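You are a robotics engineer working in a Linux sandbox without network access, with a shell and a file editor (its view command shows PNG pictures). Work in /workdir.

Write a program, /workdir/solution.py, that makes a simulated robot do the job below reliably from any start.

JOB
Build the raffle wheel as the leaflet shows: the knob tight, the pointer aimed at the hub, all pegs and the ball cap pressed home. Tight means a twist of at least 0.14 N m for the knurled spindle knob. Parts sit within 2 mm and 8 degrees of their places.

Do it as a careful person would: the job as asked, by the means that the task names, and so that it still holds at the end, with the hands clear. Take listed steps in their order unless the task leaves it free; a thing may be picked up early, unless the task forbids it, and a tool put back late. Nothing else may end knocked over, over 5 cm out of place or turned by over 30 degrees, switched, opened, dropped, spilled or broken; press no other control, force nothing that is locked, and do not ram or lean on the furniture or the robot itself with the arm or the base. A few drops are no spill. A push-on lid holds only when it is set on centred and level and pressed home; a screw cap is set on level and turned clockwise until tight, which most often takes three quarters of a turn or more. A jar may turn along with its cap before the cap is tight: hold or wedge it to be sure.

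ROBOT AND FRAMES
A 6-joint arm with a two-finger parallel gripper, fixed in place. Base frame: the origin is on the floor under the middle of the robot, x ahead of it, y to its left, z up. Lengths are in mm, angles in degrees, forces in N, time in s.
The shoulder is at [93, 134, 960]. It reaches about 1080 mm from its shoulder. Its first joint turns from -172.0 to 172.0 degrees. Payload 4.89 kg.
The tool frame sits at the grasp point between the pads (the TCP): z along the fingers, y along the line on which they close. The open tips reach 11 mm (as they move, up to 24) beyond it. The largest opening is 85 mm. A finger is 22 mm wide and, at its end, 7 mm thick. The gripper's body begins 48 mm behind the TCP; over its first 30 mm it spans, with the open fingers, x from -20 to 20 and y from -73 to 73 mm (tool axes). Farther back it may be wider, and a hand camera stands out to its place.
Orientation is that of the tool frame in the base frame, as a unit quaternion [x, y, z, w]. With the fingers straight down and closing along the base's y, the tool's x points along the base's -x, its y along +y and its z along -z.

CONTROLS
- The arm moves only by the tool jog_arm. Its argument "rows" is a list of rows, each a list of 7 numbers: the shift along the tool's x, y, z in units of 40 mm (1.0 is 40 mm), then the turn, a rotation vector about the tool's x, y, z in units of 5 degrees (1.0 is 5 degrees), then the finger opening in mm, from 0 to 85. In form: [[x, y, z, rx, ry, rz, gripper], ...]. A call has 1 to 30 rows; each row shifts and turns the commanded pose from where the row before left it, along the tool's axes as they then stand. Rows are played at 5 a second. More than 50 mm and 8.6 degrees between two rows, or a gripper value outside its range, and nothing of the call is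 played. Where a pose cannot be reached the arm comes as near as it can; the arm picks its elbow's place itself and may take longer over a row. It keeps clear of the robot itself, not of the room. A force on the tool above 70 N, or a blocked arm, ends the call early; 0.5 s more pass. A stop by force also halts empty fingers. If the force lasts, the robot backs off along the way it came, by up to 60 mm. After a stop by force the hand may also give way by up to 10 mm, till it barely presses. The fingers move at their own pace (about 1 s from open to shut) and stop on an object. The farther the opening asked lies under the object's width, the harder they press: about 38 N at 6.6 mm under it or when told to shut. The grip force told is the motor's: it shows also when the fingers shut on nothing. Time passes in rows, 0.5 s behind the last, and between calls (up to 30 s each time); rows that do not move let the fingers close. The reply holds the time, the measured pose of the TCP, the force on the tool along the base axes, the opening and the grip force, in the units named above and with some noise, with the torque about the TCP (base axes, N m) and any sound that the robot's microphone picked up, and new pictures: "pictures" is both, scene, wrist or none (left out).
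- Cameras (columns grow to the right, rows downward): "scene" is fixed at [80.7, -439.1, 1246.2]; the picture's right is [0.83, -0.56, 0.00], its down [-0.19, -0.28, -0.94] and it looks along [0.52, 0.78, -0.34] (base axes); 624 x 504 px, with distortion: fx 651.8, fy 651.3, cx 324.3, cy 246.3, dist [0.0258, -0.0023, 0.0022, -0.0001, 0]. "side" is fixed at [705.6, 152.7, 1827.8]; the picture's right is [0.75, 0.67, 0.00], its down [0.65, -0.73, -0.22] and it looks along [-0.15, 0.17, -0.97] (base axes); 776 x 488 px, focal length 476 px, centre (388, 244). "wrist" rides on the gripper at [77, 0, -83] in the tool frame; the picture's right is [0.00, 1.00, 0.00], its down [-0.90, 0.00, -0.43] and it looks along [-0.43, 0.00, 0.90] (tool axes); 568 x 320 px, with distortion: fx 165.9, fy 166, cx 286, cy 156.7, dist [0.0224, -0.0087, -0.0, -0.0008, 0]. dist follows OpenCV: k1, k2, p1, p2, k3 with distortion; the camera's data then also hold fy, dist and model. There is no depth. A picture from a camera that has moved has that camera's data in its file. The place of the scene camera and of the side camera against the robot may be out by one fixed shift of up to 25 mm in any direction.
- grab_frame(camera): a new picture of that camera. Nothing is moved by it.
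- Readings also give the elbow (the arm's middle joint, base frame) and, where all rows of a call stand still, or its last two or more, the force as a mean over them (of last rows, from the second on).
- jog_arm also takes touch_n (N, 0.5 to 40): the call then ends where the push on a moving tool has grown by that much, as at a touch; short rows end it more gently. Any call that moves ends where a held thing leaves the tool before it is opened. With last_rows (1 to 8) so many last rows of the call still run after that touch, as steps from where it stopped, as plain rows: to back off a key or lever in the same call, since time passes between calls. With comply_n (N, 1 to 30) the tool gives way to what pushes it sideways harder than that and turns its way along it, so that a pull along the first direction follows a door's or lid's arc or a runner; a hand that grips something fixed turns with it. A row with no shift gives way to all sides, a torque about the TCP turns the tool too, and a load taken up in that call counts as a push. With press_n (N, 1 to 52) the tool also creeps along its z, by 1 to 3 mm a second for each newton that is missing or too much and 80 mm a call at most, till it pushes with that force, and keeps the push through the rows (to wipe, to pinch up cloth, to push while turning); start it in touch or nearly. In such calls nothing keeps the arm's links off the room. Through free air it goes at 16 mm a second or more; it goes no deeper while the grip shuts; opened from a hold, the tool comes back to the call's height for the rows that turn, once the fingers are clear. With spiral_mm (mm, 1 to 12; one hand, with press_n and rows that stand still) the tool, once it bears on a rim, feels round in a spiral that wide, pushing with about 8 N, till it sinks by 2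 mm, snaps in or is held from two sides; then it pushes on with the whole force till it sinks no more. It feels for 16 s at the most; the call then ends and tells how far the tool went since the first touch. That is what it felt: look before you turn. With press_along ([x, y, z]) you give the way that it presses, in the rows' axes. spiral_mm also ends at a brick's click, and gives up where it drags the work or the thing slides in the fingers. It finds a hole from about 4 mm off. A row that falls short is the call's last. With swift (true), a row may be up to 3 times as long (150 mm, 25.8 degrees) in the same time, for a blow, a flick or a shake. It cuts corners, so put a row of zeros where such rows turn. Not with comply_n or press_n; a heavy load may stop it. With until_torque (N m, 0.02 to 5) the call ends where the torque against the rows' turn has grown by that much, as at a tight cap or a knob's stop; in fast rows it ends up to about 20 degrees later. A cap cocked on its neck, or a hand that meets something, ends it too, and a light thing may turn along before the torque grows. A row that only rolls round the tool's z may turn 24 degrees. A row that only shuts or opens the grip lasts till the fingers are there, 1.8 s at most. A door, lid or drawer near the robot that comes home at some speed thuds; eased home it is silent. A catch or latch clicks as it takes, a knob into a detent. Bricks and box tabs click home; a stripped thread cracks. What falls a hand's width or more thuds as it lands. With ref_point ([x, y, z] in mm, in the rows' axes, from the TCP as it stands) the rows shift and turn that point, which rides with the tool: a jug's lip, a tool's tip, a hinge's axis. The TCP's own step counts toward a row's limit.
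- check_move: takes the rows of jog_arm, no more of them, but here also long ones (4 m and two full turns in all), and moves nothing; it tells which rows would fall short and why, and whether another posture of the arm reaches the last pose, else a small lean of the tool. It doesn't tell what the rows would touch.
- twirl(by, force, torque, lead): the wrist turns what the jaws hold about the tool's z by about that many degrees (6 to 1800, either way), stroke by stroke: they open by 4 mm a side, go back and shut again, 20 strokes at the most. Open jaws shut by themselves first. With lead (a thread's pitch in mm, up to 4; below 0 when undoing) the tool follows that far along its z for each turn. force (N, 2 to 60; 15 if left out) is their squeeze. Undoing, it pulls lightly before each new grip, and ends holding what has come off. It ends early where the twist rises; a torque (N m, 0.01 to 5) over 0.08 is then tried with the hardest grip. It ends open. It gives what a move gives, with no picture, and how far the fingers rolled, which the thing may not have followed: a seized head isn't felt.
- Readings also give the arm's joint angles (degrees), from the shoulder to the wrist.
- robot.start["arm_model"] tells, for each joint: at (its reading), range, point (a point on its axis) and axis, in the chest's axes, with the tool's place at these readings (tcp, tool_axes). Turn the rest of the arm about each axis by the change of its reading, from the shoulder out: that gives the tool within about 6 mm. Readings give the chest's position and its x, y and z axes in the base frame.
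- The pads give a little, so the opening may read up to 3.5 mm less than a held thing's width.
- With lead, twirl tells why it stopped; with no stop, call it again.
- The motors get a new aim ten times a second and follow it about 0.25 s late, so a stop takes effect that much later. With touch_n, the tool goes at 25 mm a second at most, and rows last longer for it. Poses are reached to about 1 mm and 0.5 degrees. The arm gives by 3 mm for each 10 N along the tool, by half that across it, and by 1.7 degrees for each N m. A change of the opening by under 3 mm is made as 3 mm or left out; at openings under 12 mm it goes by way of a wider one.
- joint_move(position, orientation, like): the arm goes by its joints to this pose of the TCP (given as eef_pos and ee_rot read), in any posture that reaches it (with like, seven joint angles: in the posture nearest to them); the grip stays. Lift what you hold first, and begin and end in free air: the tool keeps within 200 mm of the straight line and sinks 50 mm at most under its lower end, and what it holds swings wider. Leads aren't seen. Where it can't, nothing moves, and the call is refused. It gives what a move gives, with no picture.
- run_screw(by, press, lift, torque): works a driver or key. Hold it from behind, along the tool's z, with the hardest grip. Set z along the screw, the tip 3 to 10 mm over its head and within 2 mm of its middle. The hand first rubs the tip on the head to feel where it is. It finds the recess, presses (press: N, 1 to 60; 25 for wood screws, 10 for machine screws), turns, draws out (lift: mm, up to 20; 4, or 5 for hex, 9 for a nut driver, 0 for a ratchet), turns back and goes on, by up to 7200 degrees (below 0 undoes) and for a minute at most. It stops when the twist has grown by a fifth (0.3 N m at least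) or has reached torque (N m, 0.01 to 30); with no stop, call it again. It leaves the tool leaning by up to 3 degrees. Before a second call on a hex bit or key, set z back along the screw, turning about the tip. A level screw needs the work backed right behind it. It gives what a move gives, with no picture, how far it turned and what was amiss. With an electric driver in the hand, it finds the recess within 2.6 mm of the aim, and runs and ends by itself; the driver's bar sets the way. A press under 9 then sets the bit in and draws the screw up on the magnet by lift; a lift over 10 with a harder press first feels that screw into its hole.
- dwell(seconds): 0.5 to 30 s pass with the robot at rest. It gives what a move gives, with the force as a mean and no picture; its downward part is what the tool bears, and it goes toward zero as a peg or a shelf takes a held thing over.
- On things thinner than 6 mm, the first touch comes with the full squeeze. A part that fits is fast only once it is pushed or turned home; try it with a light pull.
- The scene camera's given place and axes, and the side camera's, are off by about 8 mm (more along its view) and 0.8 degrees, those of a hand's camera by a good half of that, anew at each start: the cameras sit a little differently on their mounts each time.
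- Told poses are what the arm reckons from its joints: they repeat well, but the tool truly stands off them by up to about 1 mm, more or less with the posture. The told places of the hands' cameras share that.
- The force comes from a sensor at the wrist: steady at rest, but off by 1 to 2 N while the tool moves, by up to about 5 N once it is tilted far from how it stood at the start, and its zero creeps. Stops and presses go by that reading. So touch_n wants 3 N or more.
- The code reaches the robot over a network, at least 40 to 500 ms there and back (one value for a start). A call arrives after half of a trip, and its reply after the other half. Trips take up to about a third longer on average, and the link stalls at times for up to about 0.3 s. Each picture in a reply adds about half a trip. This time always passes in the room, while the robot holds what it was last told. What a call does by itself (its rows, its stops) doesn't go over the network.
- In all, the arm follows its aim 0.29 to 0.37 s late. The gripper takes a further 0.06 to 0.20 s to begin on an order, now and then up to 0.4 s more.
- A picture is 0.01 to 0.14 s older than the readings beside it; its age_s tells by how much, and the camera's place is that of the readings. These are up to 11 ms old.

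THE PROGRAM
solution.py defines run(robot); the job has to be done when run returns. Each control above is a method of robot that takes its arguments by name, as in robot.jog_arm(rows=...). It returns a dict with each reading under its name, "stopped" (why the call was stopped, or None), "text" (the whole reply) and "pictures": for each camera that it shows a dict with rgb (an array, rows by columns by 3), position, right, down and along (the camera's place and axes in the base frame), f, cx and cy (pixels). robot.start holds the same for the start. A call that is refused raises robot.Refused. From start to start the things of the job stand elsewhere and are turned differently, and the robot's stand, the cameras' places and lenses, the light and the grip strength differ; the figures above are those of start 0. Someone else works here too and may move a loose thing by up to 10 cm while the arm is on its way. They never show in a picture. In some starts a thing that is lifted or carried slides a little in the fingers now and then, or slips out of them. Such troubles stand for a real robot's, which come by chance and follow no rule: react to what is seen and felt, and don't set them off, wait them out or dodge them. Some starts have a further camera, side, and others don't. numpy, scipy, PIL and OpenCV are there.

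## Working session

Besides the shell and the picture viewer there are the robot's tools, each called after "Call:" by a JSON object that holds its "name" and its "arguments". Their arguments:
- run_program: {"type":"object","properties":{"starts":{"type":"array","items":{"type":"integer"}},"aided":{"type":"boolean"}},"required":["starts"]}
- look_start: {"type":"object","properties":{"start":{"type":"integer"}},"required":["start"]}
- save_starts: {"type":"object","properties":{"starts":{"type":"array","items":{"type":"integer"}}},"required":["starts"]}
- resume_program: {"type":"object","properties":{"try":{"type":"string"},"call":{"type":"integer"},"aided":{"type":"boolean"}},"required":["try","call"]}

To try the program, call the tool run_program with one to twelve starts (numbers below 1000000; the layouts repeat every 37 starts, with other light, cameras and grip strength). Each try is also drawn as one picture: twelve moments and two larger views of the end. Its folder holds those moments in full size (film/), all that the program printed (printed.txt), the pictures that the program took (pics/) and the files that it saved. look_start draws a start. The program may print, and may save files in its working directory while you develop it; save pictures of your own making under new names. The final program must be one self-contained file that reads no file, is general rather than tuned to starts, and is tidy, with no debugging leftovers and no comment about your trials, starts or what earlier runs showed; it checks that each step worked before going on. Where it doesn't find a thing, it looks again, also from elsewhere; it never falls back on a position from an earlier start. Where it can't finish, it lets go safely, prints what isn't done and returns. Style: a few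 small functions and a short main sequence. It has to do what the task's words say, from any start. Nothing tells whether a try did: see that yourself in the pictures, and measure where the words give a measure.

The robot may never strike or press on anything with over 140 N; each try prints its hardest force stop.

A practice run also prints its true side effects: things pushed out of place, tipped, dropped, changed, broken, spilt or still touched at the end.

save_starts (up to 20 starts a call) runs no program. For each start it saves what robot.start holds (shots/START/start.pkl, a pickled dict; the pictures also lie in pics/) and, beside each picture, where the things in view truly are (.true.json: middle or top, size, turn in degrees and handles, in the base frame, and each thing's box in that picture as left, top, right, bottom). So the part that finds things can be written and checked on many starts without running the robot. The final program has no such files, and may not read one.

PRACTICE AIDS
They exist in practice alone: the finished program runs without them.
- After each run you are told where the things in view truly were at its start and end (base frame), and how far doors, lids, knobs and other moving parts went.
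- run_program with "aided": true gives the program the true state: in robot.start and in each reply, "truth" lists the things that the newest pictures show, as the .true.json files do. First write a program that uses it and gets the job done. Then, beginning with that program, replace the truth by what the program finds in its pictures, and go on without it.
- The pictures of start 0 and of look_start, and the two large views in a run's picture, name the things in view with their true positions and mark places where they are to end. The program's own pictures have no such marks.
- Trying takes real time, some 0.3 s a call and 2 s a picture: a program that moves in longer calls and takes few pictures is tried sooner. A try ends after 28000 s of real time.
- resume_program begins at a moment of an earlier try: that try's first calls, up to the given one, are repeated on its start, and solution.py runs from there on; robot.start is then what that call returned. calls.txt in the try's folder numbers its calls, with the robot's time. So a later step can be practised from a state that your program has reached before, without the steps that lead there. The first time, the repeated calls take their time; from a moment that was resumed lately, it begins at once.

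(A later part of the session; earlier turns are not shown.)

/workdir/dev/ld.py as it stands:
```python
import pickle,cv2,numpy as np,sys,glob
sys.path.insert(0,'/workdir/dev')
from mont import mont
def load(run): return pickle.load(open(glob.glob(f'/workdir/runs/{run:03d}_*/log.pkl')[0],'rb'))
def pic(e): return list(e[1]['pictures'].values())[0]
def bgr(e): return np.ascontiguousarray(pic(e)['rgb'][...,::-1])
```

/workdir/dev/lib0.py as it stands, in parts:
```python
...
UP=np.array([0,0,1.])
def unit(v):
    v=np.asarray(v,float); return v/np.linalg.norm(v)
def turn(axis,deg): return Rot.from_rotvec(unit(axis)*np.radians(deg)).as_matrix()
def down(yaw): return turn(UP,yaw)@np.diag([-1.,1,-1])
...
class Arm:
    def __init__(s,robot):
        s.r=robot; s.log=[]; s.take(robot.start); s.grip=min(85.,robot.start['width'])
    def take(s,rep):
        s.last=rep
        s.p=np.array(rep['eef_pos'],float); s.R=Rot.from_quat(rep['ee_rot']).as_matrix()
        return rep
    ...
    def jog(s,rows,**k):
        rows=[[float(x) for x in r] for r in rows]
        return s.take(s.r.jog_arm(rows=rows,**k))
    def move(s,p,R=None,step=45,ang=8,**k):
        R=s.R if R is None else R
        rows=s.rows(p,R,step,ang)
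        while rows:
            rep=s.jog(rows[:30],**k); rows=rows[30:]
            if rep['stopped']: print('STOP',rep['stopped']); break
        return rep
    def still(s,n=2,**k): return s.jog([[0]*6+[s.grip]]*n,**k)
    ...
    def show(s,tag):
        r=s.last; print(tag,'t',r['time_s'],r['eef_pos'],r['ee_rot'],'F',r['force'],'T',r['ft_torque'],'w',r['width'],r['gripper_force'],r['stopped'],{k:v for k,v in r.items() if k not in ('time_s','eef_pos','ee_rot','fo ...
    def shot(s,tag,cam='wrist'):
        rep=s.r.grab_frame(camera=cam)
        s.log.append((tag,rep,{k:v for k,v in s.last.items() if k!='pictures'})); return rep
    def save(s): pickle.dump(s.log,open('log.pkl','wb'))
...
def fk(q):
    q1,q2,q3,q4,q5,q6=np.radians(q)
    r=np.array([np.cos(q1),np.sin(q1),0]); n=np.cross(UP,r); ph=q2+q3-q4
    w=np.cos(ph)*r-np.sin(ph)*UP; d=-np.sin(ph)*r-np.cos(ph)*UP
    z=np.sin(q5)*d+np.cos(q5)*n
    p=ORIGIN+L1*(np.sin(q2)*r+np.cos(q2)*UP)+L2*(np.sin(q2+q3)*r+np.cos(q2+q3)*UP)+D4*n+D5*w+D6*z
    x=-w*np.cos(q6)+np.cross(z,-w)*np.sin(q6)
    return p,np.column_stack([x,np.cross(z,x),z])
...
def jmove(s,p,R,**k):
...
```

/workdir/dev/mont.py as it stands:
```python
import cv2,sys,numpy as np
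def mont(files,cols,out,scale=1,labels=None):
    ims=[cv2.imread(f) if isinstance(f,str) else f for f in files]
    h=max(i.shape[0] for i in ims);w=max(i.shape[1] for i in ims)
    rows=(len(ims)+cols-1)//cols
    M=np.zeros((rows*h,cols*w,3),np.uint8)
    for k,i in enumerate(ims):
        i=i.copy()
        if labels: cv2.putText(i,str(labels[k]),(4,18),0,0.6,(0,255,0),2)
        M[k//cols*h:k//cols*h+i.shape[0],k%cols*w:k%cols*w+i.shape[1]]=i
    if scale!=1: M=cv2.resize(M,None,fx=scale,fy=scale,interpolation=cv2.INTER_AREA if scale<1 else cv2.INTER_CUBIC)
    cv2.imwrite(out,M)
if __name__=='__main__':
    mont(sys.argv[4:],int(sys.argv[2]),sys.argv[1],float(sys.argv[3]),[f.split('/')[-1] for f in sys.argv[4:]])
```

View /workdir/dev/m1.png

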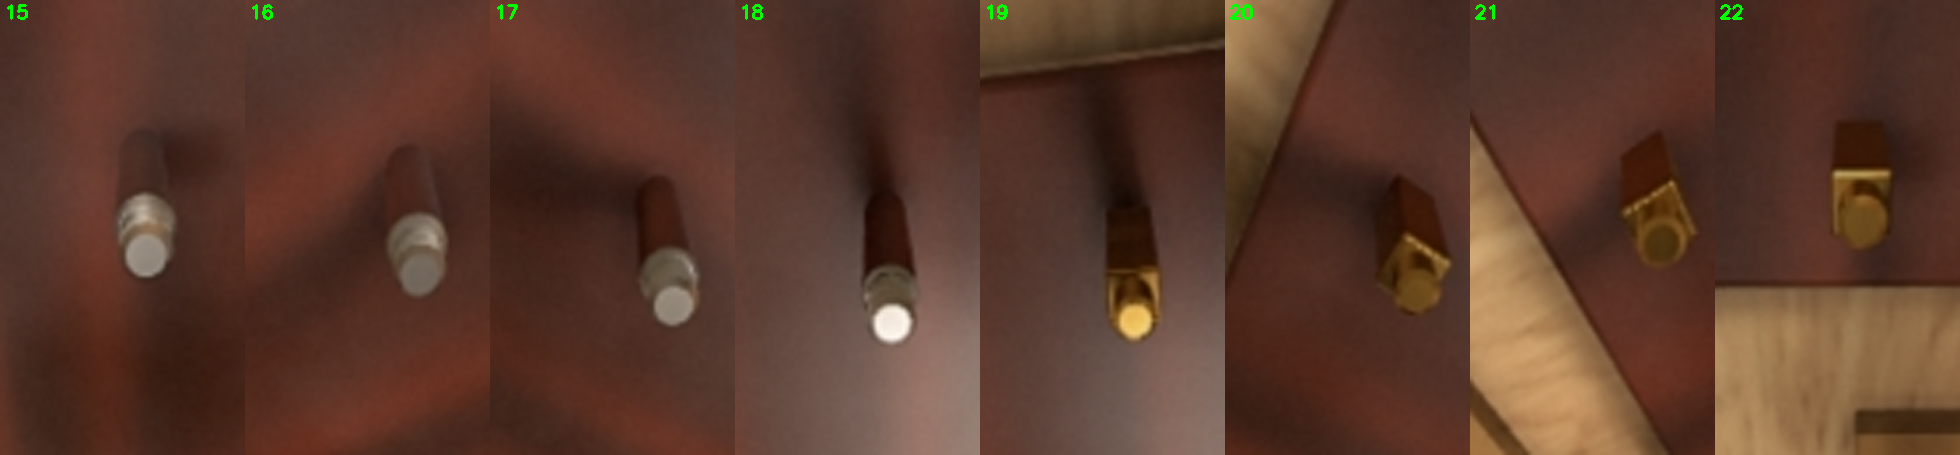

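View /workdir/dev/m2.png

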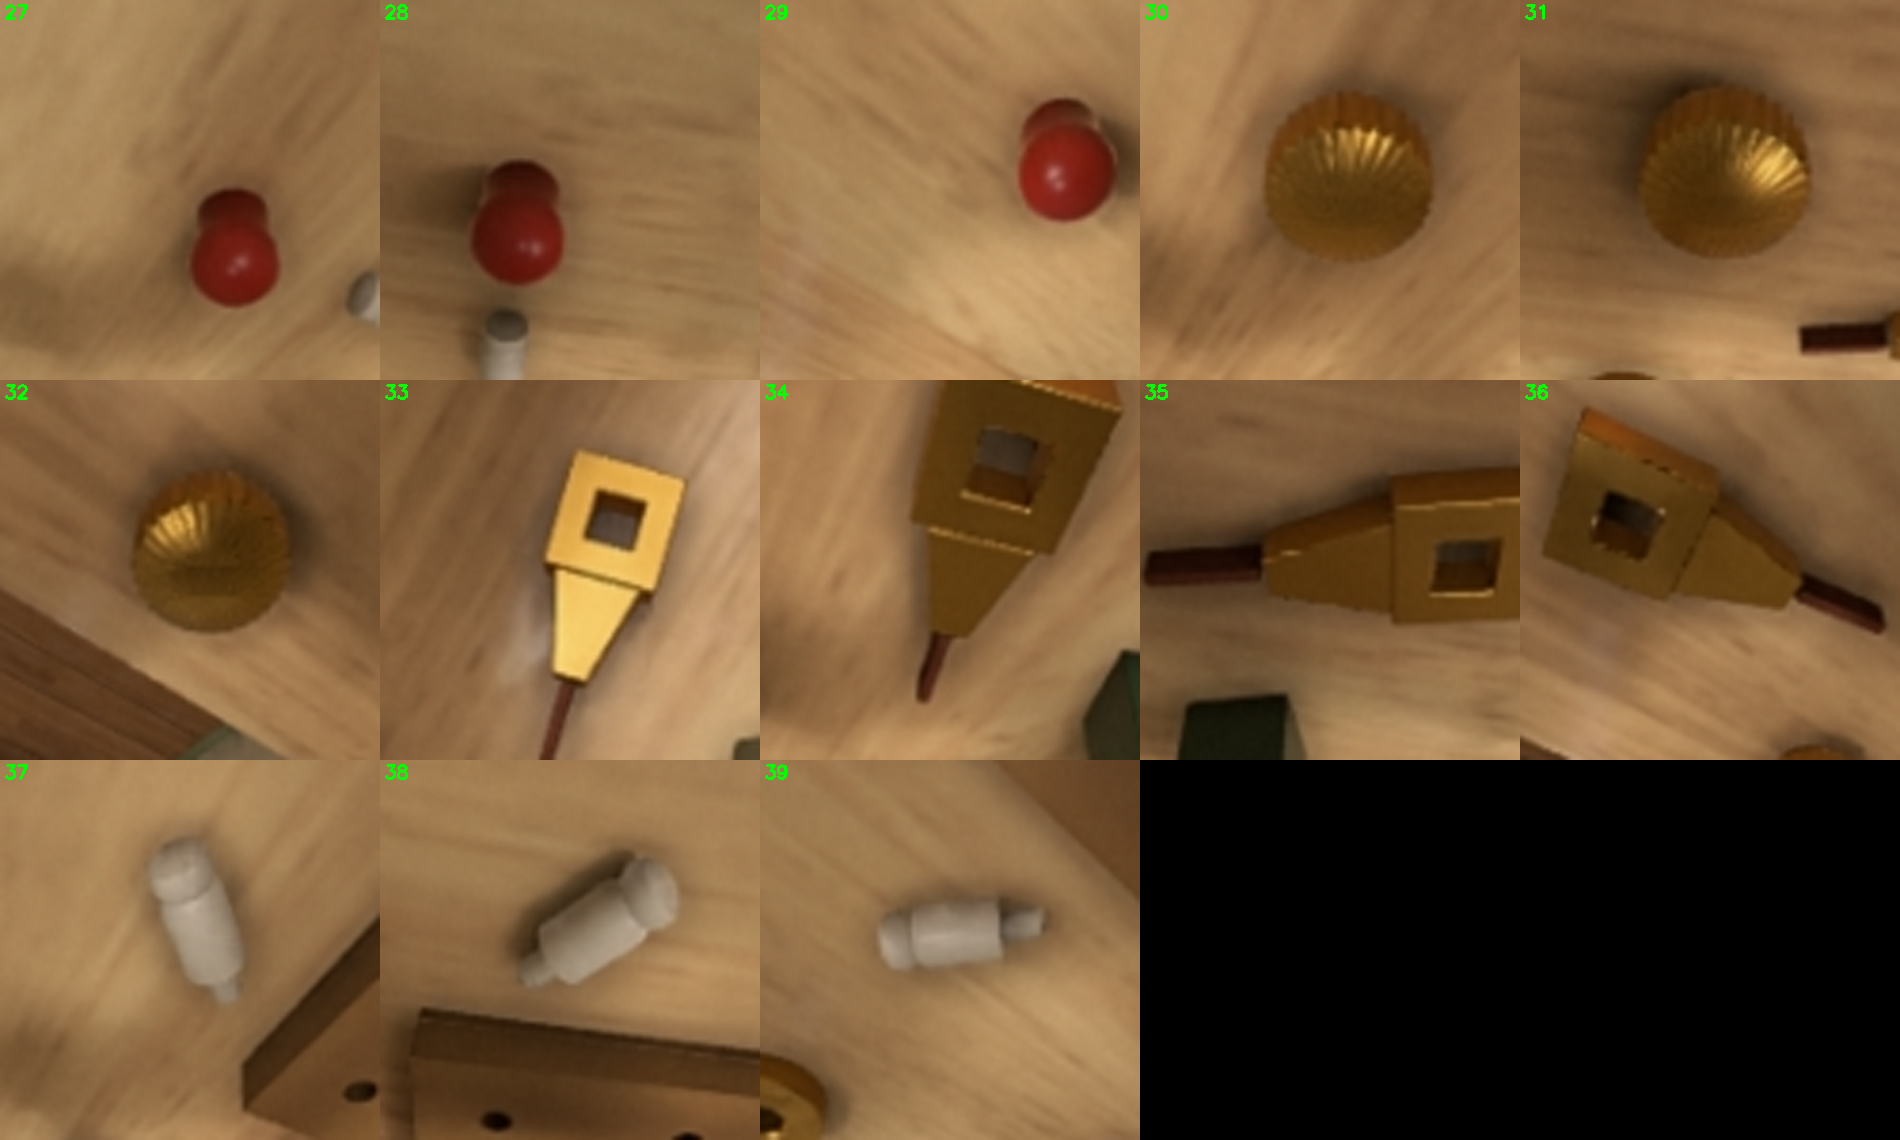

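View /workdir/dev/m3.png

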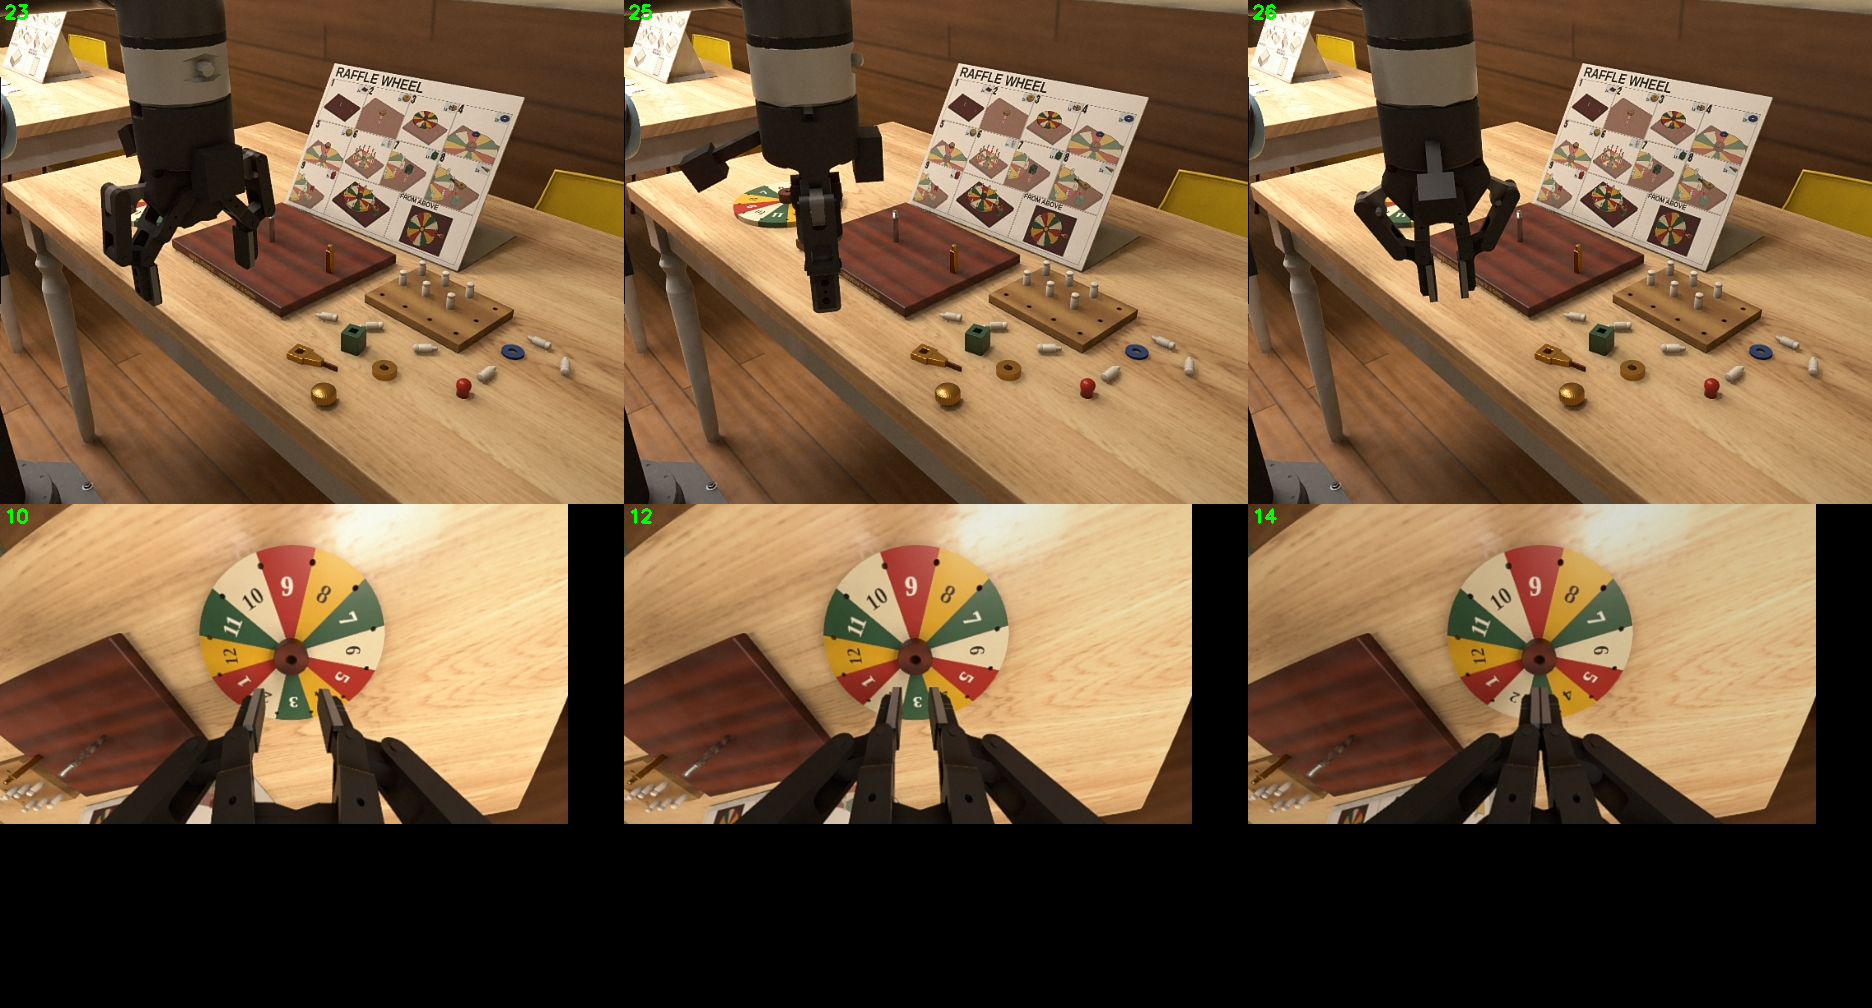

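```bash
cd /workdir; cat > dev/vis0.py <<'E'
import numpy as np, cv2
from scipy.spatial.transform import Rotation as Rot
from scipy.optimize import least_squares
from lib0 import *
class View:
    mount=np.zeros(6)
    def __init__(s,p):
        s.rgb=p['rgb'].astype(np.float32); s.C0=Rot.from_matrix(np.column_stack([p['right'],p['down'],p['along']])).as_matrix(); s.o0=np.array(p['position'],float)
        s.f=np.array([p['f'],p.get('fy',p['f'])]); s.c=np.array([p['cx'],p['cy']]); s.k=np.array(p.get('dist',np.zeros(5)),float); s.set(View.mount if p['f']<300 else np.zeros(6))
    def set(s,m):
        s.o=s.o0+s.C0@m[:3]; s.C=s.C0@Rot.from_rotvec(m[3:6],degrees=True).as_matrix(); return s
    def project(s,P):
        q=(np.asarray(P,float)-s.o)@s.C; z=np.maximum(q[...,2],1); x,y=q[...,0]/z,q[...,1]/z
        r2=np.minimum(x*x+y*y,5); k1,k2,p1,p2,k3=s.k; g=1+k1*r2+k2*r2**2+k3*r2**3
        return np.stack([x*g+2*p1*x*y+p2*(r2+2*x*x),y*g+p1*(r2+2*y*y)+2*p2*x*y],-1)*s.f+s.c
    def ray(s,uv):
        K=np.array([[s.f[0],0,s.c[0]],[0,s.f[1],s.c[1]],[0,0,1]]); x=cv2.undistortPoints(np.array([[uv]],float),K,s.k)[0,0]
        return unit(s.C@[*x,1])
    def at(s,uv,z): d=s.ray(uv); return s.o+d*(z-s.o[2])/d[2]
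    def sample(s,uv,img=None):
        uv=uv.astype(np.float32); return cv2.remap(s.rgb if img is None else img,uv[...,0],uv[...,1],cv2.INTER_CUBIC)
    def plane(s,o,ex,ey,w,h,res):
        X,Y=np.meshgrid(np.arange(-w,w+1e-6,res),np.arange(h,-h-1e-6,-res))
        return s.sample(s.project(np.asarray(o)+X[...,None]*np.asarray(ex)+Y[...,None]*np.asarray(ey)))
    def edges(s,seg,reach):
        a,b=s.project(seg[:,0]),s.project(seg[:,1]); t=b-a; t/=np.linalg.norm(t,axis=1)[:,None]+1e-9; n=t[:,::-1]*[1,-1]
        d=np.arange(-reach-.75,reach+.76,.25); c=s.sample(a[:,None]+n[:,None]*d[None,:,None])
        g=np.linalg.norm(c[:,4:]-c[:,:-4],axis=2); d=d[2:-2]; i=g[:,1:-1].argmax(1)+1; j=np.arange(len(i))
        l,m,r=g[j,i-1],g[j,i],g[j,i+1]; off=d[i]+.125*(l-r)/np.minimum(l-2*m+r,-1e-6)
        ok=(m>=l)&(m>=r)&(m>8)&(a>4).all(1)&(a<np.array(s.rgb.shape[1::-1])-5).all(1)
        return a+n*off[:,None],n,ok
def ring(c,r,n=24,R=np.eye(3)):
    a=np.arange(n)[:,None]*2*np.pi/n+[0,.01]
    return np.asarray(c)+r*np.stack([np.cos(a),np.sin(a),0*a],-1)@R.T
def line(a,b,n=8):
    t=((np.arange(n)+.5)/n)[:,None]+[0,.01]
    return np.asarray(a,float)+t[...,None]*(np.asarray(b,float)-a)
def draw(v,segs,box=None,k=6):
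    uv=v.project(np.concatenate(segs)[:,0]); 
    lo=np.maximum(uv.min(0)-8,0).astype(int) if box is None else np.array(box[:2]); hi=(uv.max(0)+8).astype(int) if box is None else np.array(box[2:])
    im=cv2.resize(v.rgb[lo[1]:hi[1],lo[0]:hi[0],::-1],None,fx=k,fy=k,interpolation=cv2.INTER_CUBIC).clip(0,255).astype(np.uint8)
    for p in (uv-lo+.5)*k-.5: cv2.circle(im,tuple(np.round(p).astype(int)),1,(255,255,0),-1)
    return im
def wheelseg(x,Rh=98,rh=3.3,rim=True):
    R=Rot.from_rotvec([*x[4:6],0],degrees=True).as_matrix()@turn(UP,x[3]) if len(x)>4 else turn(UP,x[3]); out=[]
    for k in range(12):
        d=turn(UP,30*k)[:,0]; out+=[line(35*d,92*d,10),ring(Rh*d,rh,8)]
    if rim: out.append(ring([0,0,0],110,96,turn(UP,1.8)))
    return np.concatenate(out)@R.T+x[:3]
def calib(V,x0,Rh=98,verbose=False):
    x=np.array([*x0,0,0,0,0,0,0.])
    for reach in (8,6,4,2,1.5,1.5):
        E=[v.set(x[4:]).edges(wheelseg(x[:4],Rh),reach) for v in V]
        def res(x):
            S=wheelseg(x[:4],Rh)[:,0]
            return np.concatenate([((v.set(x[4:]).project(S)-m)*n).sum(1)[ok] for v,(m,n,ok) in zip(V,E)])
        r=least_squares(res,x,loss='cauchy',f_scale=reach/6); x=r.x
    if verbose: print(x.round(2),np.median(np.abs(r.fun)))
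    View.mount=x[4:]; [v.set(x[4:]) for v in V]
    return x
E
cat > dev/t_cal.py <<'E'
import sys; sys.path.insert(0,'dev')
from ld import *; from vis0 import *
np.set_printoptions(suppress=True,linewidth=200)
L=load(5); V=[View(pic(e)) for e in L[:8]]
cv2.imwrite('dev/a.png',V[4].plane([111,457,762],turn(UP,13)[:,0],turn(UP,13)[:,1],120,120,.4)[...,::-1])
x=np.array([111,457,762,13, 0,0,0,0,0,0, 98,3.3,0,0,0,0.]); f0=V[0].f.copy();c0=V[0].c.copy()
for free in (12,16):
  for reach in (8,6,4,2,1.5,1.5):
    def st(v,x): v.f=f0+x[12:14]; v.c=c0+x[14:16]; return v.set(x[4:10])
    E=[st(v,x).edges(wheelseg(x[:4],*x[10:12]),reach) for v in V]
    def res(y):
        z=x.copy(); z[:free]=y; S=wheelseg(z[:4],*z[10:12])[:,0]
        return np.concatenate([((st(v,z).project(S)-m)*n).sum(1)[ok] for v,(m,n,ok) in zip(V,E)])
    r=least_squares(res,x[:free],loss='cauchy',f_scale=reach/6); x[:free]=r.x
  print(x.round(2),np.median(np.abs(r.fun)))
  for v,(m,n,ok) in zip(V,E):
    r=least_squares(lambda y:((v.project(wheelseg(y,*x[10:12])[:,0])-m)*n).sum(1)[ok],[*x[:4],0,0],loss='cauchy',f_scale=.2)
    print('  ',r.x.round(2),np.median(np.abs(r.fun)).round(3))
cv2.imwrite('dev/b.png',draw(V[5],[wheelseg(x[:4],*x[10:12])],k=4))
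mont(['dev/a.png','dev/b.png'],2,'dev/m1.png')
E
python3 dev/t_cal.py
```

```text
[108.92 455.87 761.98  11.36  -2.33  -4.11  -0.05   0.03  -0.67   0.27  97.12  13.41   0.     0.     0.     0.  ] 0.37212349882621293
   [108.86 455.82 761.76  11.23   0.14   0.24] 0.162
   [109.23 455.86 761.93  11.22  -0.15   0.14] 0.178
   [109.   456.06 762.2   11.22  -0.39   0.45] 0.151
   [109.07 456.   762.22  11.31  -0.04   0.11] 0.214
   [108.81 455.43 762.93  11.38   0.42  -0.57] 0.17
   [109.07 456.13 761.23  11.52   0.03   0.35] 0.182
   [108.87 456.1  763.22  11.38   0.33  -0.87] 0.133
   [108.55 455.57 761.16  11.23  -0.13  -0.34] 0.169
[108.91 455.79 761.33  11.37  -2.84  -5.84  -1.73   0.21  -1.29  -0.11  96.98  13.44   1.74   2.76  -2.89  -2.01] 0.33898006906311623
   [109.02 455.89 761.37  11.33  -0.24   0.36] 0.188
   [109.15 455.77 761.47  11.37  -0.09   0.38] 0.189
   [109.05 455.89 761.54  11.25  -0.25   0.48] 0.176
   [109.35 456.2  761.49  11.11  -0.24   0.2 ] 0.174
   [108.84 455.63 761.87  11.49   0.04  -0.4 ] 0.287
   [109.08 456.13 760.79  11.03   0.22   0.17] 0.166
   [108.95 455.18 761.98  11.29   1.09  -0.41] 0.207
   [107.91 455.59 759.87  11.1   -0.44  -1.15] 0.329[ WARN:0@0.388] global loadsave.cpp:1063 imwrite_ Unsupported depth image for selected encoder is fallbacked to CV_8U.
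```

View /workdir/dev/m1.png

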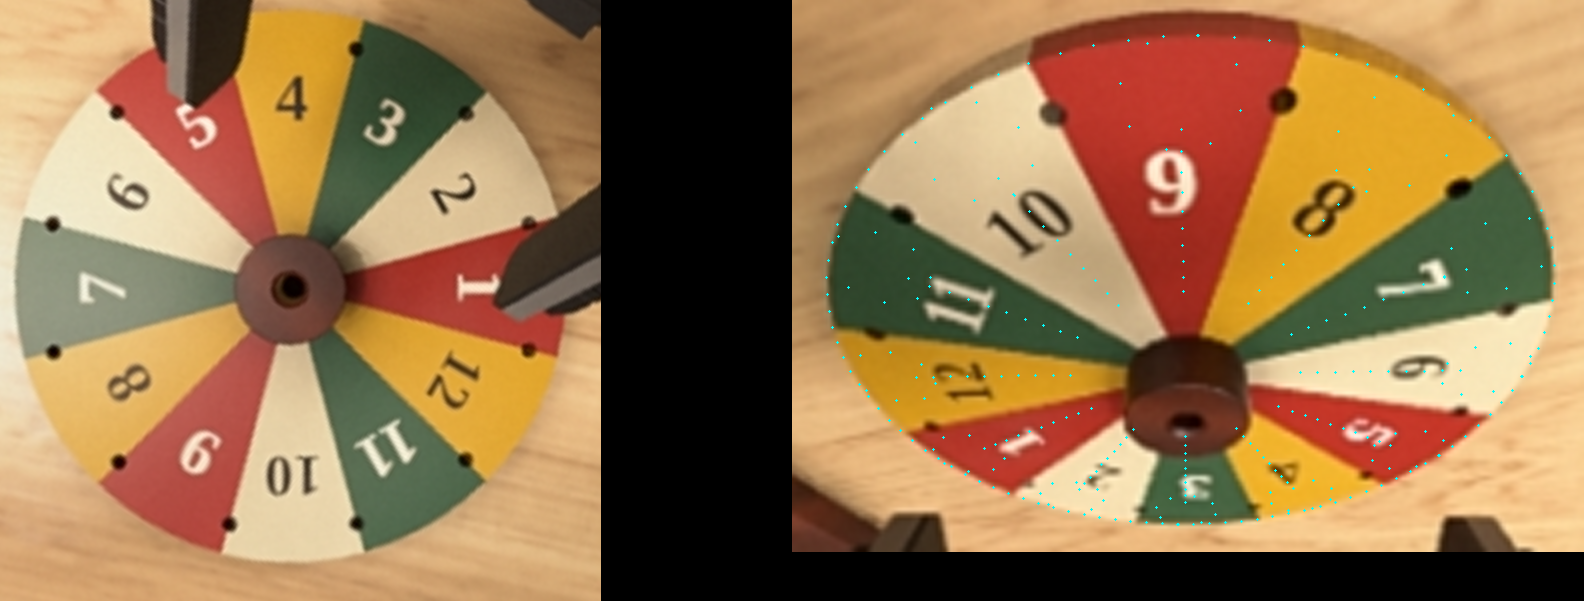

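```bash
cd /workdir; sed -i 's/x=np.array(\[111,457,762,13,/x=np.array([111,457,762,28,/' dev/t_cal.py; python3 dev/t_cal.py 2>/dev/null
```

```text
[109.13 455.9  761.89  28.12  -2.04  -3.95   0.06   0.06  -0.74   0.15  98.13   2.75   0.     0.     0.     0.  ] 0.2509332533798164
   [108.96 456.02 761.78  28.15  -0.07   0.26] 0.13
   [109.33 455.92 761.9   28.11  -0.27   0.25] 0.136
   [108.85 455.99 762.08  28.13  -0.4    0.41] 0.131
   [109.32 456.14 761.95  28.12  -0.06   0.45] 0.126
   [109.62 455.92 762.76  27.99   0.04   0.14] 0.117
   [109.07 456.15 761.32  28.23  -0.09   0.29] 0.156
   [110.08 456.76 763.07  28.08  -0.23   0.19] 0.103
   [109.46 455.54 761.16  28.11  -0.14   0.54] 0.123
[109.14 455.9  761.85  28.24  -2.52  -4.97   0.41   0.27  -0.77   0.04  98.07   2.75  -0.17   0.24  -0.52  -1.5 ] 0.24256579423172042
   [108.96 456.   761.77  28.26  -0.17   0.24] 0.132
   [109.31 455.94 761.89  28.23  -0.29   0.35] 0.126
   [108.9  455.88 762.13  28.27  -0.29   0.41] 0.12
   [109.32 456.14 761.91  28.24  -0.08   0.33] 0.127
   [109.59 455.9  762.33  28.09  -0.17   0.21] 0.121
   [109.07 456.13 761.42  28.35   0.05   0.21] 0.16
   [110.03 456.77 762.68  28.18  -0.13   0.41] 0.141
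   [109.5  455.52 760.69  28.21  -0.24   0.31] 0.128
```

```bash
cd /workdir; cat > dev/t_cal2.py <<'E'
import sys; sys.path.insert(0,'dev')
from ld import *; from vis0 import *
np.set_printoptions(suppress=True,linewidth=200)
L=load(5)[:9]+load(4)[:3]; V=[View(pic(e)) for e in L]
Q=[np.delete(e[2]['joint angles'],2) for e in L]
def st(v,q,x):
    v.set(x[4:10]); p,R=fk(q); p1,R1=fk(q+[0,*x[10:14],0]); D=R1@R.T
    v.o=p1+D@(v.o-p); v.C=D@v.C; return v
x=np.array([109,456,762,28, -2,-4,0,0,-.7,0, 0,0,0,0.])
for reach in (4,2,1.5,1.5):
    E=[st(v,q,x).edges(wheelseg(x[:4],98,2.75),reach) for v,q in zip(V,Q)]
    def res(z):
        S=wheelseg(z[:4],98,2.75)[:,0]
        return np.concatenate([((st(v,q,z).project(S)-m)*n).sum(1)[ok] for v,q,(m,n,ok) in zip(V,Q,E)])
    r=least_squares(res,x,loss='cauchy',f_scale=reach/6); x=r.x
print(x.round(2),np.median(np.abs(r.fun)))
for v,(m,n,ok) in zip(V,E):
    r=least_squares(lambda y:((v.project(wheelseg(y,98,2.75)[:,0])-m)*n).sum(1)[ok],[*x[:4],0,0],loss='cauchy',f_scale=.2)
    print('  ',r.x.round(2),np.median(np.abs(r.fun)).round(3))
# told mount
M=[]
for e in load(5)+load(4):
    if 'wrist' in e[1]['pictures']:
        v=View(pic(e)); Rm=Rot.from_quat(e[2]['ee_rot']).as_matrix(); M.append([*(v.C0.T@(e[2]['eef_pos']-v.o0)),*(Rm.T@v.C0).T.ravel()])
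print(np.mean(M,0).round(4),np.std(M,0).round(4))
print(np.array(M)[:,:3].round(2)[:24])
E
python3 dev/t_cal2.py
```

```text
[111.27 455.93 761.62  28.24  -2.61  -3.43   0.74   0.27  -0.57   0.08  -0.11   0.18   0.37   0.32] 0.15842583190262932
   [110.98 456.   761.55  28.26  -0.05   0.03] 0.143
   [111.42 455.87 761.68  28.25   0.09  -0.02] 0.13
   [111.09 455.98 761.67  28.27  -0.02  -0.17] 0.122
   [111.23 456.   761.57  28.26  -0.11  -0.1 ] 0.136
   [111.57 455.83 761.85  28.22   0.09   0.  ] 0.122
   [111.05 455.94 761.79  28.26  -0.11   0.03] 0.155
   [111.27 455.94 761.79  28.21   0.05  -0.14] 0.122
   [111.32 456.04 761.67  28.22  -0.09   0.07] 0.127
   [111.32 455.74 761.22  28.25  -0.04  -0.04] 0.119
   [111.4  455.87 761.59  28.31   0.07   0.03] 0.13
   [111.2  455.81 761.75  28.28   0.01   0.04] 0.146
   [111.24 456.03 761.53  28.28  -0.     0.05] 0.148
[ -0.0442  34.282  107.8489   0.0011   1.       0.0008  -0.9026   0.0013  -0.4305  -0.4305  -0.0003   0.9026] [0.4566 0.3861 0.295  0.0009 0.     0.0012 0.0006 0.001  0.0012 0.0012 0.0012 0.0006]
[[ -0.55  34.45 107.81]
 [  0.48  33.81 107.78]
 [  0.65  33.18 107.46]
 [ -0.59  33.68 107.69]
 [ -0.03  34.45 107.57]
 [ -0.21  34.06 108.39]
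 [  0.63  33.57 107.52]
 [ -0.47  33.54 107.54]
 [ -0.03  34.79 107.65]
 [ -0.03  34.79 107.65]
 [ -0.03  34.79 107.65]
 [ -0.03  34.79 107.65]
 [ -0.03  34.79 107.65]
 [ -0.03  34.79 107.65]
 [ -0.03  34.74 107.74]
 [  0.47  34.21 108.27]
 [ -0.09  34.26 108.07]
 [ -0.88  33.93 107.7 ]
 [ -0.55  33.82 106.99]
 [ -0.65  33.62 107.29]
 [ -0.78  34.16 107.77]
 [ -0.47  34.53 108.48]
 [  0.6   34.46 108.14]
 [ -0.29  34.6  107.92]]
```

```bash
cd /workdir; python3 - <<'E'
s=open('dev/lib0.py').read()
s=s.replace("s.grip=min(85.,robot.start['width'])","s.grip=min(85.,robot.start['width']); s.cp,s.cR=s.p.copy(),s.R.copy()")
s=s.replace("""        return s.take(s.r.jog_arm(rows=rows,**k))""","""        for r in rows:
            s.cp=s.cp+s.cR@np.array(r[:3])*40; s.cR=s.cR@Rot.from_rotvec(np.array(r[3:6])*5,degrees=True).as_matrix()
        return s.take(s.r.jog_arm(rows=rows,**k))""")
s=s.replace("{k:v for k,v in s.last.items() if k!='pictures'}))","{'cp':s.cp,'cR':s.cR,**{k:v for k,v in s.last.items() if k!='pictures'}}))")
open('dev/lib0.py','w').write(s)
E
cat > dev/e3.py <<'E'
def run(robot):
    a=Arm(robot); rng=np.random.default_rng(0)
    try:
        a.jmove(np.array([113,469,830.]),down(70)); a.shot('s')
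        for d in (0.2,0.2,0.2,0.2,0.2,0.2,-0.2,-0.2,-0.2,-0.2):
            a.jog([[d/40,0,0,0,0,0,85]]); a.shot('x')
        for d in (0.2,0.2,0.2,0.2,-0.2,-0.2,-0.2):
            a.jog([[0,d/40,0,0,0,0,85]]); a.shot('y')
        for i in range(10):
            a.move(np.array([113,469,835.])+rng.uniform(-15,15,3)); a.shot('r')
        for i in range(4):
            a.move(np.array([113,400,900.])+rng.uniform(-50,50,3),down(70+rng.uniform(-30,30))); a.move([113,469,830],down(70)); a.shot('big'); a.still(3); a.shot('bigs')
    finally:
        a.save()
E
cat dev/lib0.py dev/e3.py > solution.py
cat > dev/t_cal3.py <<'E'
import sys; sys.path.insert(0,'dev')
from ld import *; from vis0 import *
np.set_printoptions(suppress=True,linewidth=200)
L=load(6); V=[View(pic(e)) for e in L]
M=np.array([[0,1,0],[-.9026,0,-.4305],[-.4305,0,.9026]]).T; CAMP=np.array([77.4,0,-82.6]); mt=np.array([-2.61,-3.43,.74,.27,-.57,.08])
for e,v in zip(L,V):
    v.set(mt); y=np.array([109,456,762,28.2,0,0])
    for reach in (4,2,1.5,1.5):
        m,n,ok=v.edges(wheelseg(y,98,2.75),reach)
        y=least_squares(lambda y:((v.project(wheelseg(y,98,2.75)[:,0])-m)*n).sum(1)[ok],y,loss='cauchy',f_scale=reach/6).x
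    rel=v.C0.T@(y[:3]-v.o0); s=e[2]
    Rm=Rot.from_quat(s['ee_rot']).as_matrix(); pj,Rj=fk(np.delete(s['joint angles'],2))
    print(e[0].ljust(4),'cam',y.round(2),'cmd',(s['cp']+s['cR']@(CAMP+M@rel)).round(2),'eef',(s['eef_pos']+Rm@(CAMP+M@rel)).round(2),'jnt',(pj+Rj@(CAMP+M@rel)).round(2),s['eef_pos'],(s['cp']).round(1))
E
```

```text
(no output)
```

Call:
{"name": "run_program", "arguments": {"starts": [9], "aided": true}}

```text
start 9: the program ran to its end; ended at 63 s after 77 calls; force stops 0; side effects: none; picture: runs/006_start9/film.png
truly, at the start (base frame, mm): raffle wheel base middle [450.0, 490.0, 790.0], turned 0.0 degrees; brass thrust collar middle [790.0, 387.0, 755.0], turned 116.0 degrees; number wheel middle [111.0, 457.0, 766.0], turned 13.0 degrees; blue fibre washer middle [876.0, 545.0, 752.0], turned 80.0 degrees; green pillar middle [726.0, 394.0, 765.0], turned 19.0 degrees; brass pointer middle [702.0, 332.0, 755.0], turned -166.0 degrees; knurled spindle knob middle [777.0, 293.0, 760.0], turned 116.0 degrees; wheel peg middle [649.0, 415.0, 756.0], turned -150.0 degrees; wheel peg middle [710.0, 445.0, 756.0], turned -130.0 degrees; wheel peg middle [796.0, 461.0, 756.0], turned 48.0 degrees; wheel peg middle [941.0, 564.0, 756.0], turned 119.0 degrees; wheel peg middle [671.0, 555.0, 772.0], turned 0.0 degrees; wheel peg middle [717.0, 555.0, 772.0], turned 0.0 degrees; wheel peg middle [763.0, 555.0, 772.0], turned 0.0 degrees; wheel peg middle [882.0, 478.0, 756.0], turned 91.0 degrees; wheel peg middle [671.0, 601.0, 772.0], turned 0.0 degrees
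truly, at the end (base frame, mm): raffle wheel base middle [450.0, 490.0, 790.0], turned 0.0 degrees; brass thrust collar middle [790.0, 387.0, 755.0], turned 116.0 degrees; number wheel middle [111.0, 457.0, 766.0], turned 13.0 degrees; blue fibre washer middle [876.0, 545.0, 752.0], turned 80.0 degrees; green pillar middle [726.0, 394.0, 765.0], turned 19.0 degrees; brass pointer middle [702.0, 332.0, 755.0], turned -166.0 degrees; knurled spindle knob middle [777.0, 293.0, 760.0], turned 116.0 degrees; wheel peg middle [649.0, 415.0, 756.0], turned -150.0 degrees; wheel peg middle [710.0, 445.0, 756.0], turned -130.0 degrees; wheel peg middle [796.0, 461.0, 756.0], turned 48.0 degrees; wheel peg middle [941.0, 564.0, 756.0], turned 119.0 degrees; wheel peg middle [671.0, 555.0, 772.0], turned 0.0 degrees; wheel peg middle [717.0, 555.0, 772.0], turned 0.0 degrees; wheel peg middle [763.0, 555.0, 772.0], turned 0.0 degrees; wheel peg middle [882.0, 478.0, 756.0], turned 91.0 degrees; wheel peg middle [671.0, 601.0, 772.0], turned 0.0 degrees
```

```bash
cd /workdir; python3 dev/t_cal3.py
```

```text
s    cam [109.5  455.97 761.24  28.25  -0.15   0.45] cmd [110.3  456.36 760.87] eef [109.67 456.34 761.42] jnt [109.51 455.94 760.92] [113.4, 469.5, 829.9] [113.6 469.4 829.4]
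x    cam [109.52 455.98 761.21  28.26  -0.16   0.46] cmd [110.25 456.16 760.84] eef [109.69 456.33 761.38] jnt [109.67 456.26 761.65] [113.4, 469.5, 829.9] [113.5 469.2 829.4]
x    cam [109.5  455.99 761.2   28.27  -0.16   0.46] cmd [110.16 455.98 760.83] eef [109.67 456.34 761.38] jnt [109.65 456.26 761.64] [113.4, 469.5, 829.9] [113.5 469.  829.4]
x    cam [109.42 456.26 761.4   28.24  -0.17   0.46] cmd [110.79 456.53 760.82] eef [109.57 456.07 761.36] jnt [109.87 455.85 761.36] [112.6, 468.5, 829.9] [113.4 468.8 829.4]
x    cam [109.4  456.25 761.33  28.23  -0.16   0.46] cmd [110.71 456.35 760.85] eef [109.56 456.18 761.39] jnt [110.14 456.52 761.22] [112.6, 468.6, 829.9] [113.3 468.6 829.4]
x    cam [109.39 456.24 761.31  28.23  -0.17   0.46] cmd [110.63 456.15 760.84] eef [109.54 456.17 761.38] jnt [110.12 456.51 761.2 ] [112.6, 468.6, 829.9] [113.3 468.5 829.4]
x    cam [109.4  456.25 761.32  28.23  -0.16   0.47] cmd [110.58 455.97 760.85] eef [109.56 456.18 761.39] jnt [110.14 456.52 761.21] [112.6, 468.6, 829.9] [113.2 468.3 829.4]
x    cam [109.41 456.25 761.3   28.24  -0.17   0.48] cmd [110.65 456.17 760.83] eef [109.57 456.18 761.37] jnt [110.15 456.53 761.19] [112.6, 468.6, 829.9] [113.3 468.5 829.4]
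x    cam [109.4  456.25 761.33  28.24  -0.17   0.47] cmd [110.71 456.35 760.85] eef [109.55 456.18 761.39] jnt [110.13 456.52 761.22] [112.6, 468.6, 829.9] [113.3 468.6 829.4]
x    cam [109.39 456.24 761.32  28.23  -0.17   0.45] cmd [110.77 456.53 760.84] eef [109.55 456.17 761.28] jnt [110.13 456.51 761.21] [112.6, 468.6, 829.8] [113.4 468.8 829.4]
x    cam [109.4  456.26 761.32  28.24  -0.17   0.46] cmd [110.84 456.73 760.84] eef [109.55 456.19 761.38] jnt [110.13 456.53 761.21] [112.6, 468.6, 829.9] [113.5 469.  829.4]
y    cam [109.39 456.25 761.34  28.23  -0.17   0.46] cmd [110.65 456.79 760.87] eef [109.55 456.18 761.4 ] jnt [110.13 456.52 761.23] [112.6, 468.6, 829.9] [113.3 469.1 829.4]
y    cam [109.39 456.25 761.33  28.24  -0.17   0.47] cmd [110.47 456.86 760.85] eef [109.55 456.18 761.39] jnt [110.13 456.52 761.22] [112.6, 468.6, 829.9] [113.1 469.2 829.4]
y    cam [109.38 456.23 761.32  28.24  -0.17   0.46] cmd [110.27 456.91 760.84] eef [109.54 456.16 761.38] jnt [110.12 456.5  761.21] [112.6, 468.6, 829.9] [112.9 469.2 829.4]
y    cam [109.4  456.25 761.32  28.23  -0.16   0.48] cmd [110.1  457.   760.85] eef [109.56 456.18 761.39] jnt [110.14 456.52 761.21] [112.6, 468.6, 829.9] [112.7 469.3 829.4]
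y    cam [109.38 456.24 761.31  28.23  -0.17   0.46] cmd [110.26 456.92 760.83] eef [109.53 456.17 761.37] jnt [110.11 456.51 761.2 ] [112.6, 468.6, 829.9] [112.9 469.2 829.4]
y    cam [109.4  456.25 761.32  28.24  -0.17   0.47] cmd [110.47 456.86 760.85] eef [109.55 456.18 761.39] jnt [110.13 456.52 761.21] [112.6, 468.6, 829.9] [113.1 469.2 829.4]
y    cam [109.4  456.26 761.32  28.24  -0.17   0.46] cmd [110.66 456.8  760.85] eef [109.56 456.19 761.39] jnt [110.13 456.53 761.21] [112.6, 468.6, 829.9] [113.3 469.1 829.4]
r    cam [109.47 456.06 761.23  28.21  -0.16   0.44] cmd [110.07 456.71 760.51] eef [109.74 456.42 761.13] jnt [110.19 456.56 761.51] [117.9, 462.4, 821.3] [117.8 462.6 820.7]
r    cam [109.41 455.92 761.15  28.26  -0.19   0.42] cmd [110.19 456.44 760.73] eef [109.18 455.73 761.2 ] jnt [109.15 455.81 761.07] [97.4, 477.9, 847.2] [ 98.2 478.5 846.7]
r    cam [109.39 455.93 761.18  28.26  -0.14   0.47] cmd [110.   456.44 761.28] eef [109.61 456.16 761.21] jnt [109.63 456.03 760.94] [116.9, 476.2, 835.8] [117.1 476.5 835.9]
r    cam [109.47 456.29 761.41  28.25  -0.1    0.45] cmd [110.36 456.8  761.21] eef [109.82 456.35 761.56] jnt [109.69 456.25 761.19] [125.9, 478.3, 820.5] [126.3 478.8 820.2]
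r    cam [109.42 456.2  761.32  28.23  -0.16   0.43] cmd [110.16 456.37 761.4 ] eef [109.64 456.03 761.46] jnt [109.99 456.41 761.53] [123.7, 454.9, 841.6] [124.  455.5 841.6]
r    cam [109.59 456.12 761.16  28.27  -0.15   0.44] cmd [110.61 456.49 760.88] eef [109.97 456.19 761.04] jnt [109.99 456.11 761.34] [102.9, 480.3, 836.2] [103.6 480.5 836.1]
r    cam [109.44 456.22 761.19  28.26  -0.16   0.43] cmd [110.65 456.71 761.14] eef [109.69 456.06 760.81] jnt [109.79 456.64 761.28] [106.9, 466.2, 820.4] [107.7 466.9 820.7]
r    cam [109.41 455.94 761.05  28.25  -0.15   0.45] cmd [110.47 456.35 761.22] eef [109.77 456.24 761.41] jnt [110.28 456.92 761.27] [101.9, 474.8, 839.9] [102.5 474.8 839.7]
r    cam [109.21 456.06 761.29  28.26  -0.2    0.47] cmd [110.35 456.2  761.16] eef [109.59 456.23 761.24] jnt [109.51 455.64 760.93] [116.5, 465.5, 849.8] [117.  465.5 849.7]
r    cam [109.4  456.11 761.37  28.24  -0.16   0.45] cmd [110.01 455.95 761.09] eef [109.42 456.32 761.25] jnt [109.96 457.02 761.82] [127.6, 474.9, 839.6] [127.9 474.6 839.5]
big  cam [109.54 456.03 761.16  28.16  -0.15   0.44] cmd [110.17 456.19 761.39] eef [109.7  456.24 761.  ] jnt [109.26 456.1  761.1 ] [112.8, 469.6, 829.2] [113.5 469.4 829.6]
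bigs cam [109.24 456.02 761.31  28.27  -0.16   0.44] cmd [110.23 456.25 761.44] eef [109.57 456.33 761.14] jnt [109.96 455.93 761.48] [112.8, 469.5, 829.3] [113.5 469.4 829.6]
big  cam [109.45 455.97 761.25  28.24  -0.13   0.48] cmd [109.92 456.54 761.33] eef [109.55 456.4  761.33] jnt [109.27 456.73 761.67] [113.5, 468.7, 830.1] [113.9 468.7 830.1]
bigs cam [109.54 456.01 761.32  28.24  -0.16   0.45] cmd [110.14 456.58 761.33] eef [109.67 456.12 761.21] jnt [109.87 455.73 760.8 ] [113.3, 468.3, 830.0] [113.9 468.7 830.1]
big  cam [109.47 456.15 761.13  28.25  -0.13   0.49] cmd [110.13 456.63 761.32] eef [109.79 456.36 761.1 ] jnt [109.89 455.82 761.04] [113.1, 468.5, 829.9] [113.5 468.7 830.1]
bigs cam [109.45 456.14 761.14  28.25  -0.13   0.47] cmd [110.07 456.56 761.28] eef [109.67 456.42 761.22] jnt [109.79 456.42 761.47] [113.2, 468.4, 830.1] [113.5 468.7 830.1]
big  cam [109.6  455.96 761.33  28.24  -0.18   0.45] cmd [110.27 455.82 761.16] eef [109.71 455.44 761.24] jnt [109.7  455.41 761.59] [113.0, 468.8, 829.4] [113.5 469.1 829.3]
bigs cam [109.6  456.18 761.35  28.25  -0.12   0.45] cmd [110.3  456.54 761.15] eef [109.84 456.06 761.23] jnt [109.94 456.63 761.72] [113.1, 468.7, 829.4] [113.5 469.1 829.3]
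```

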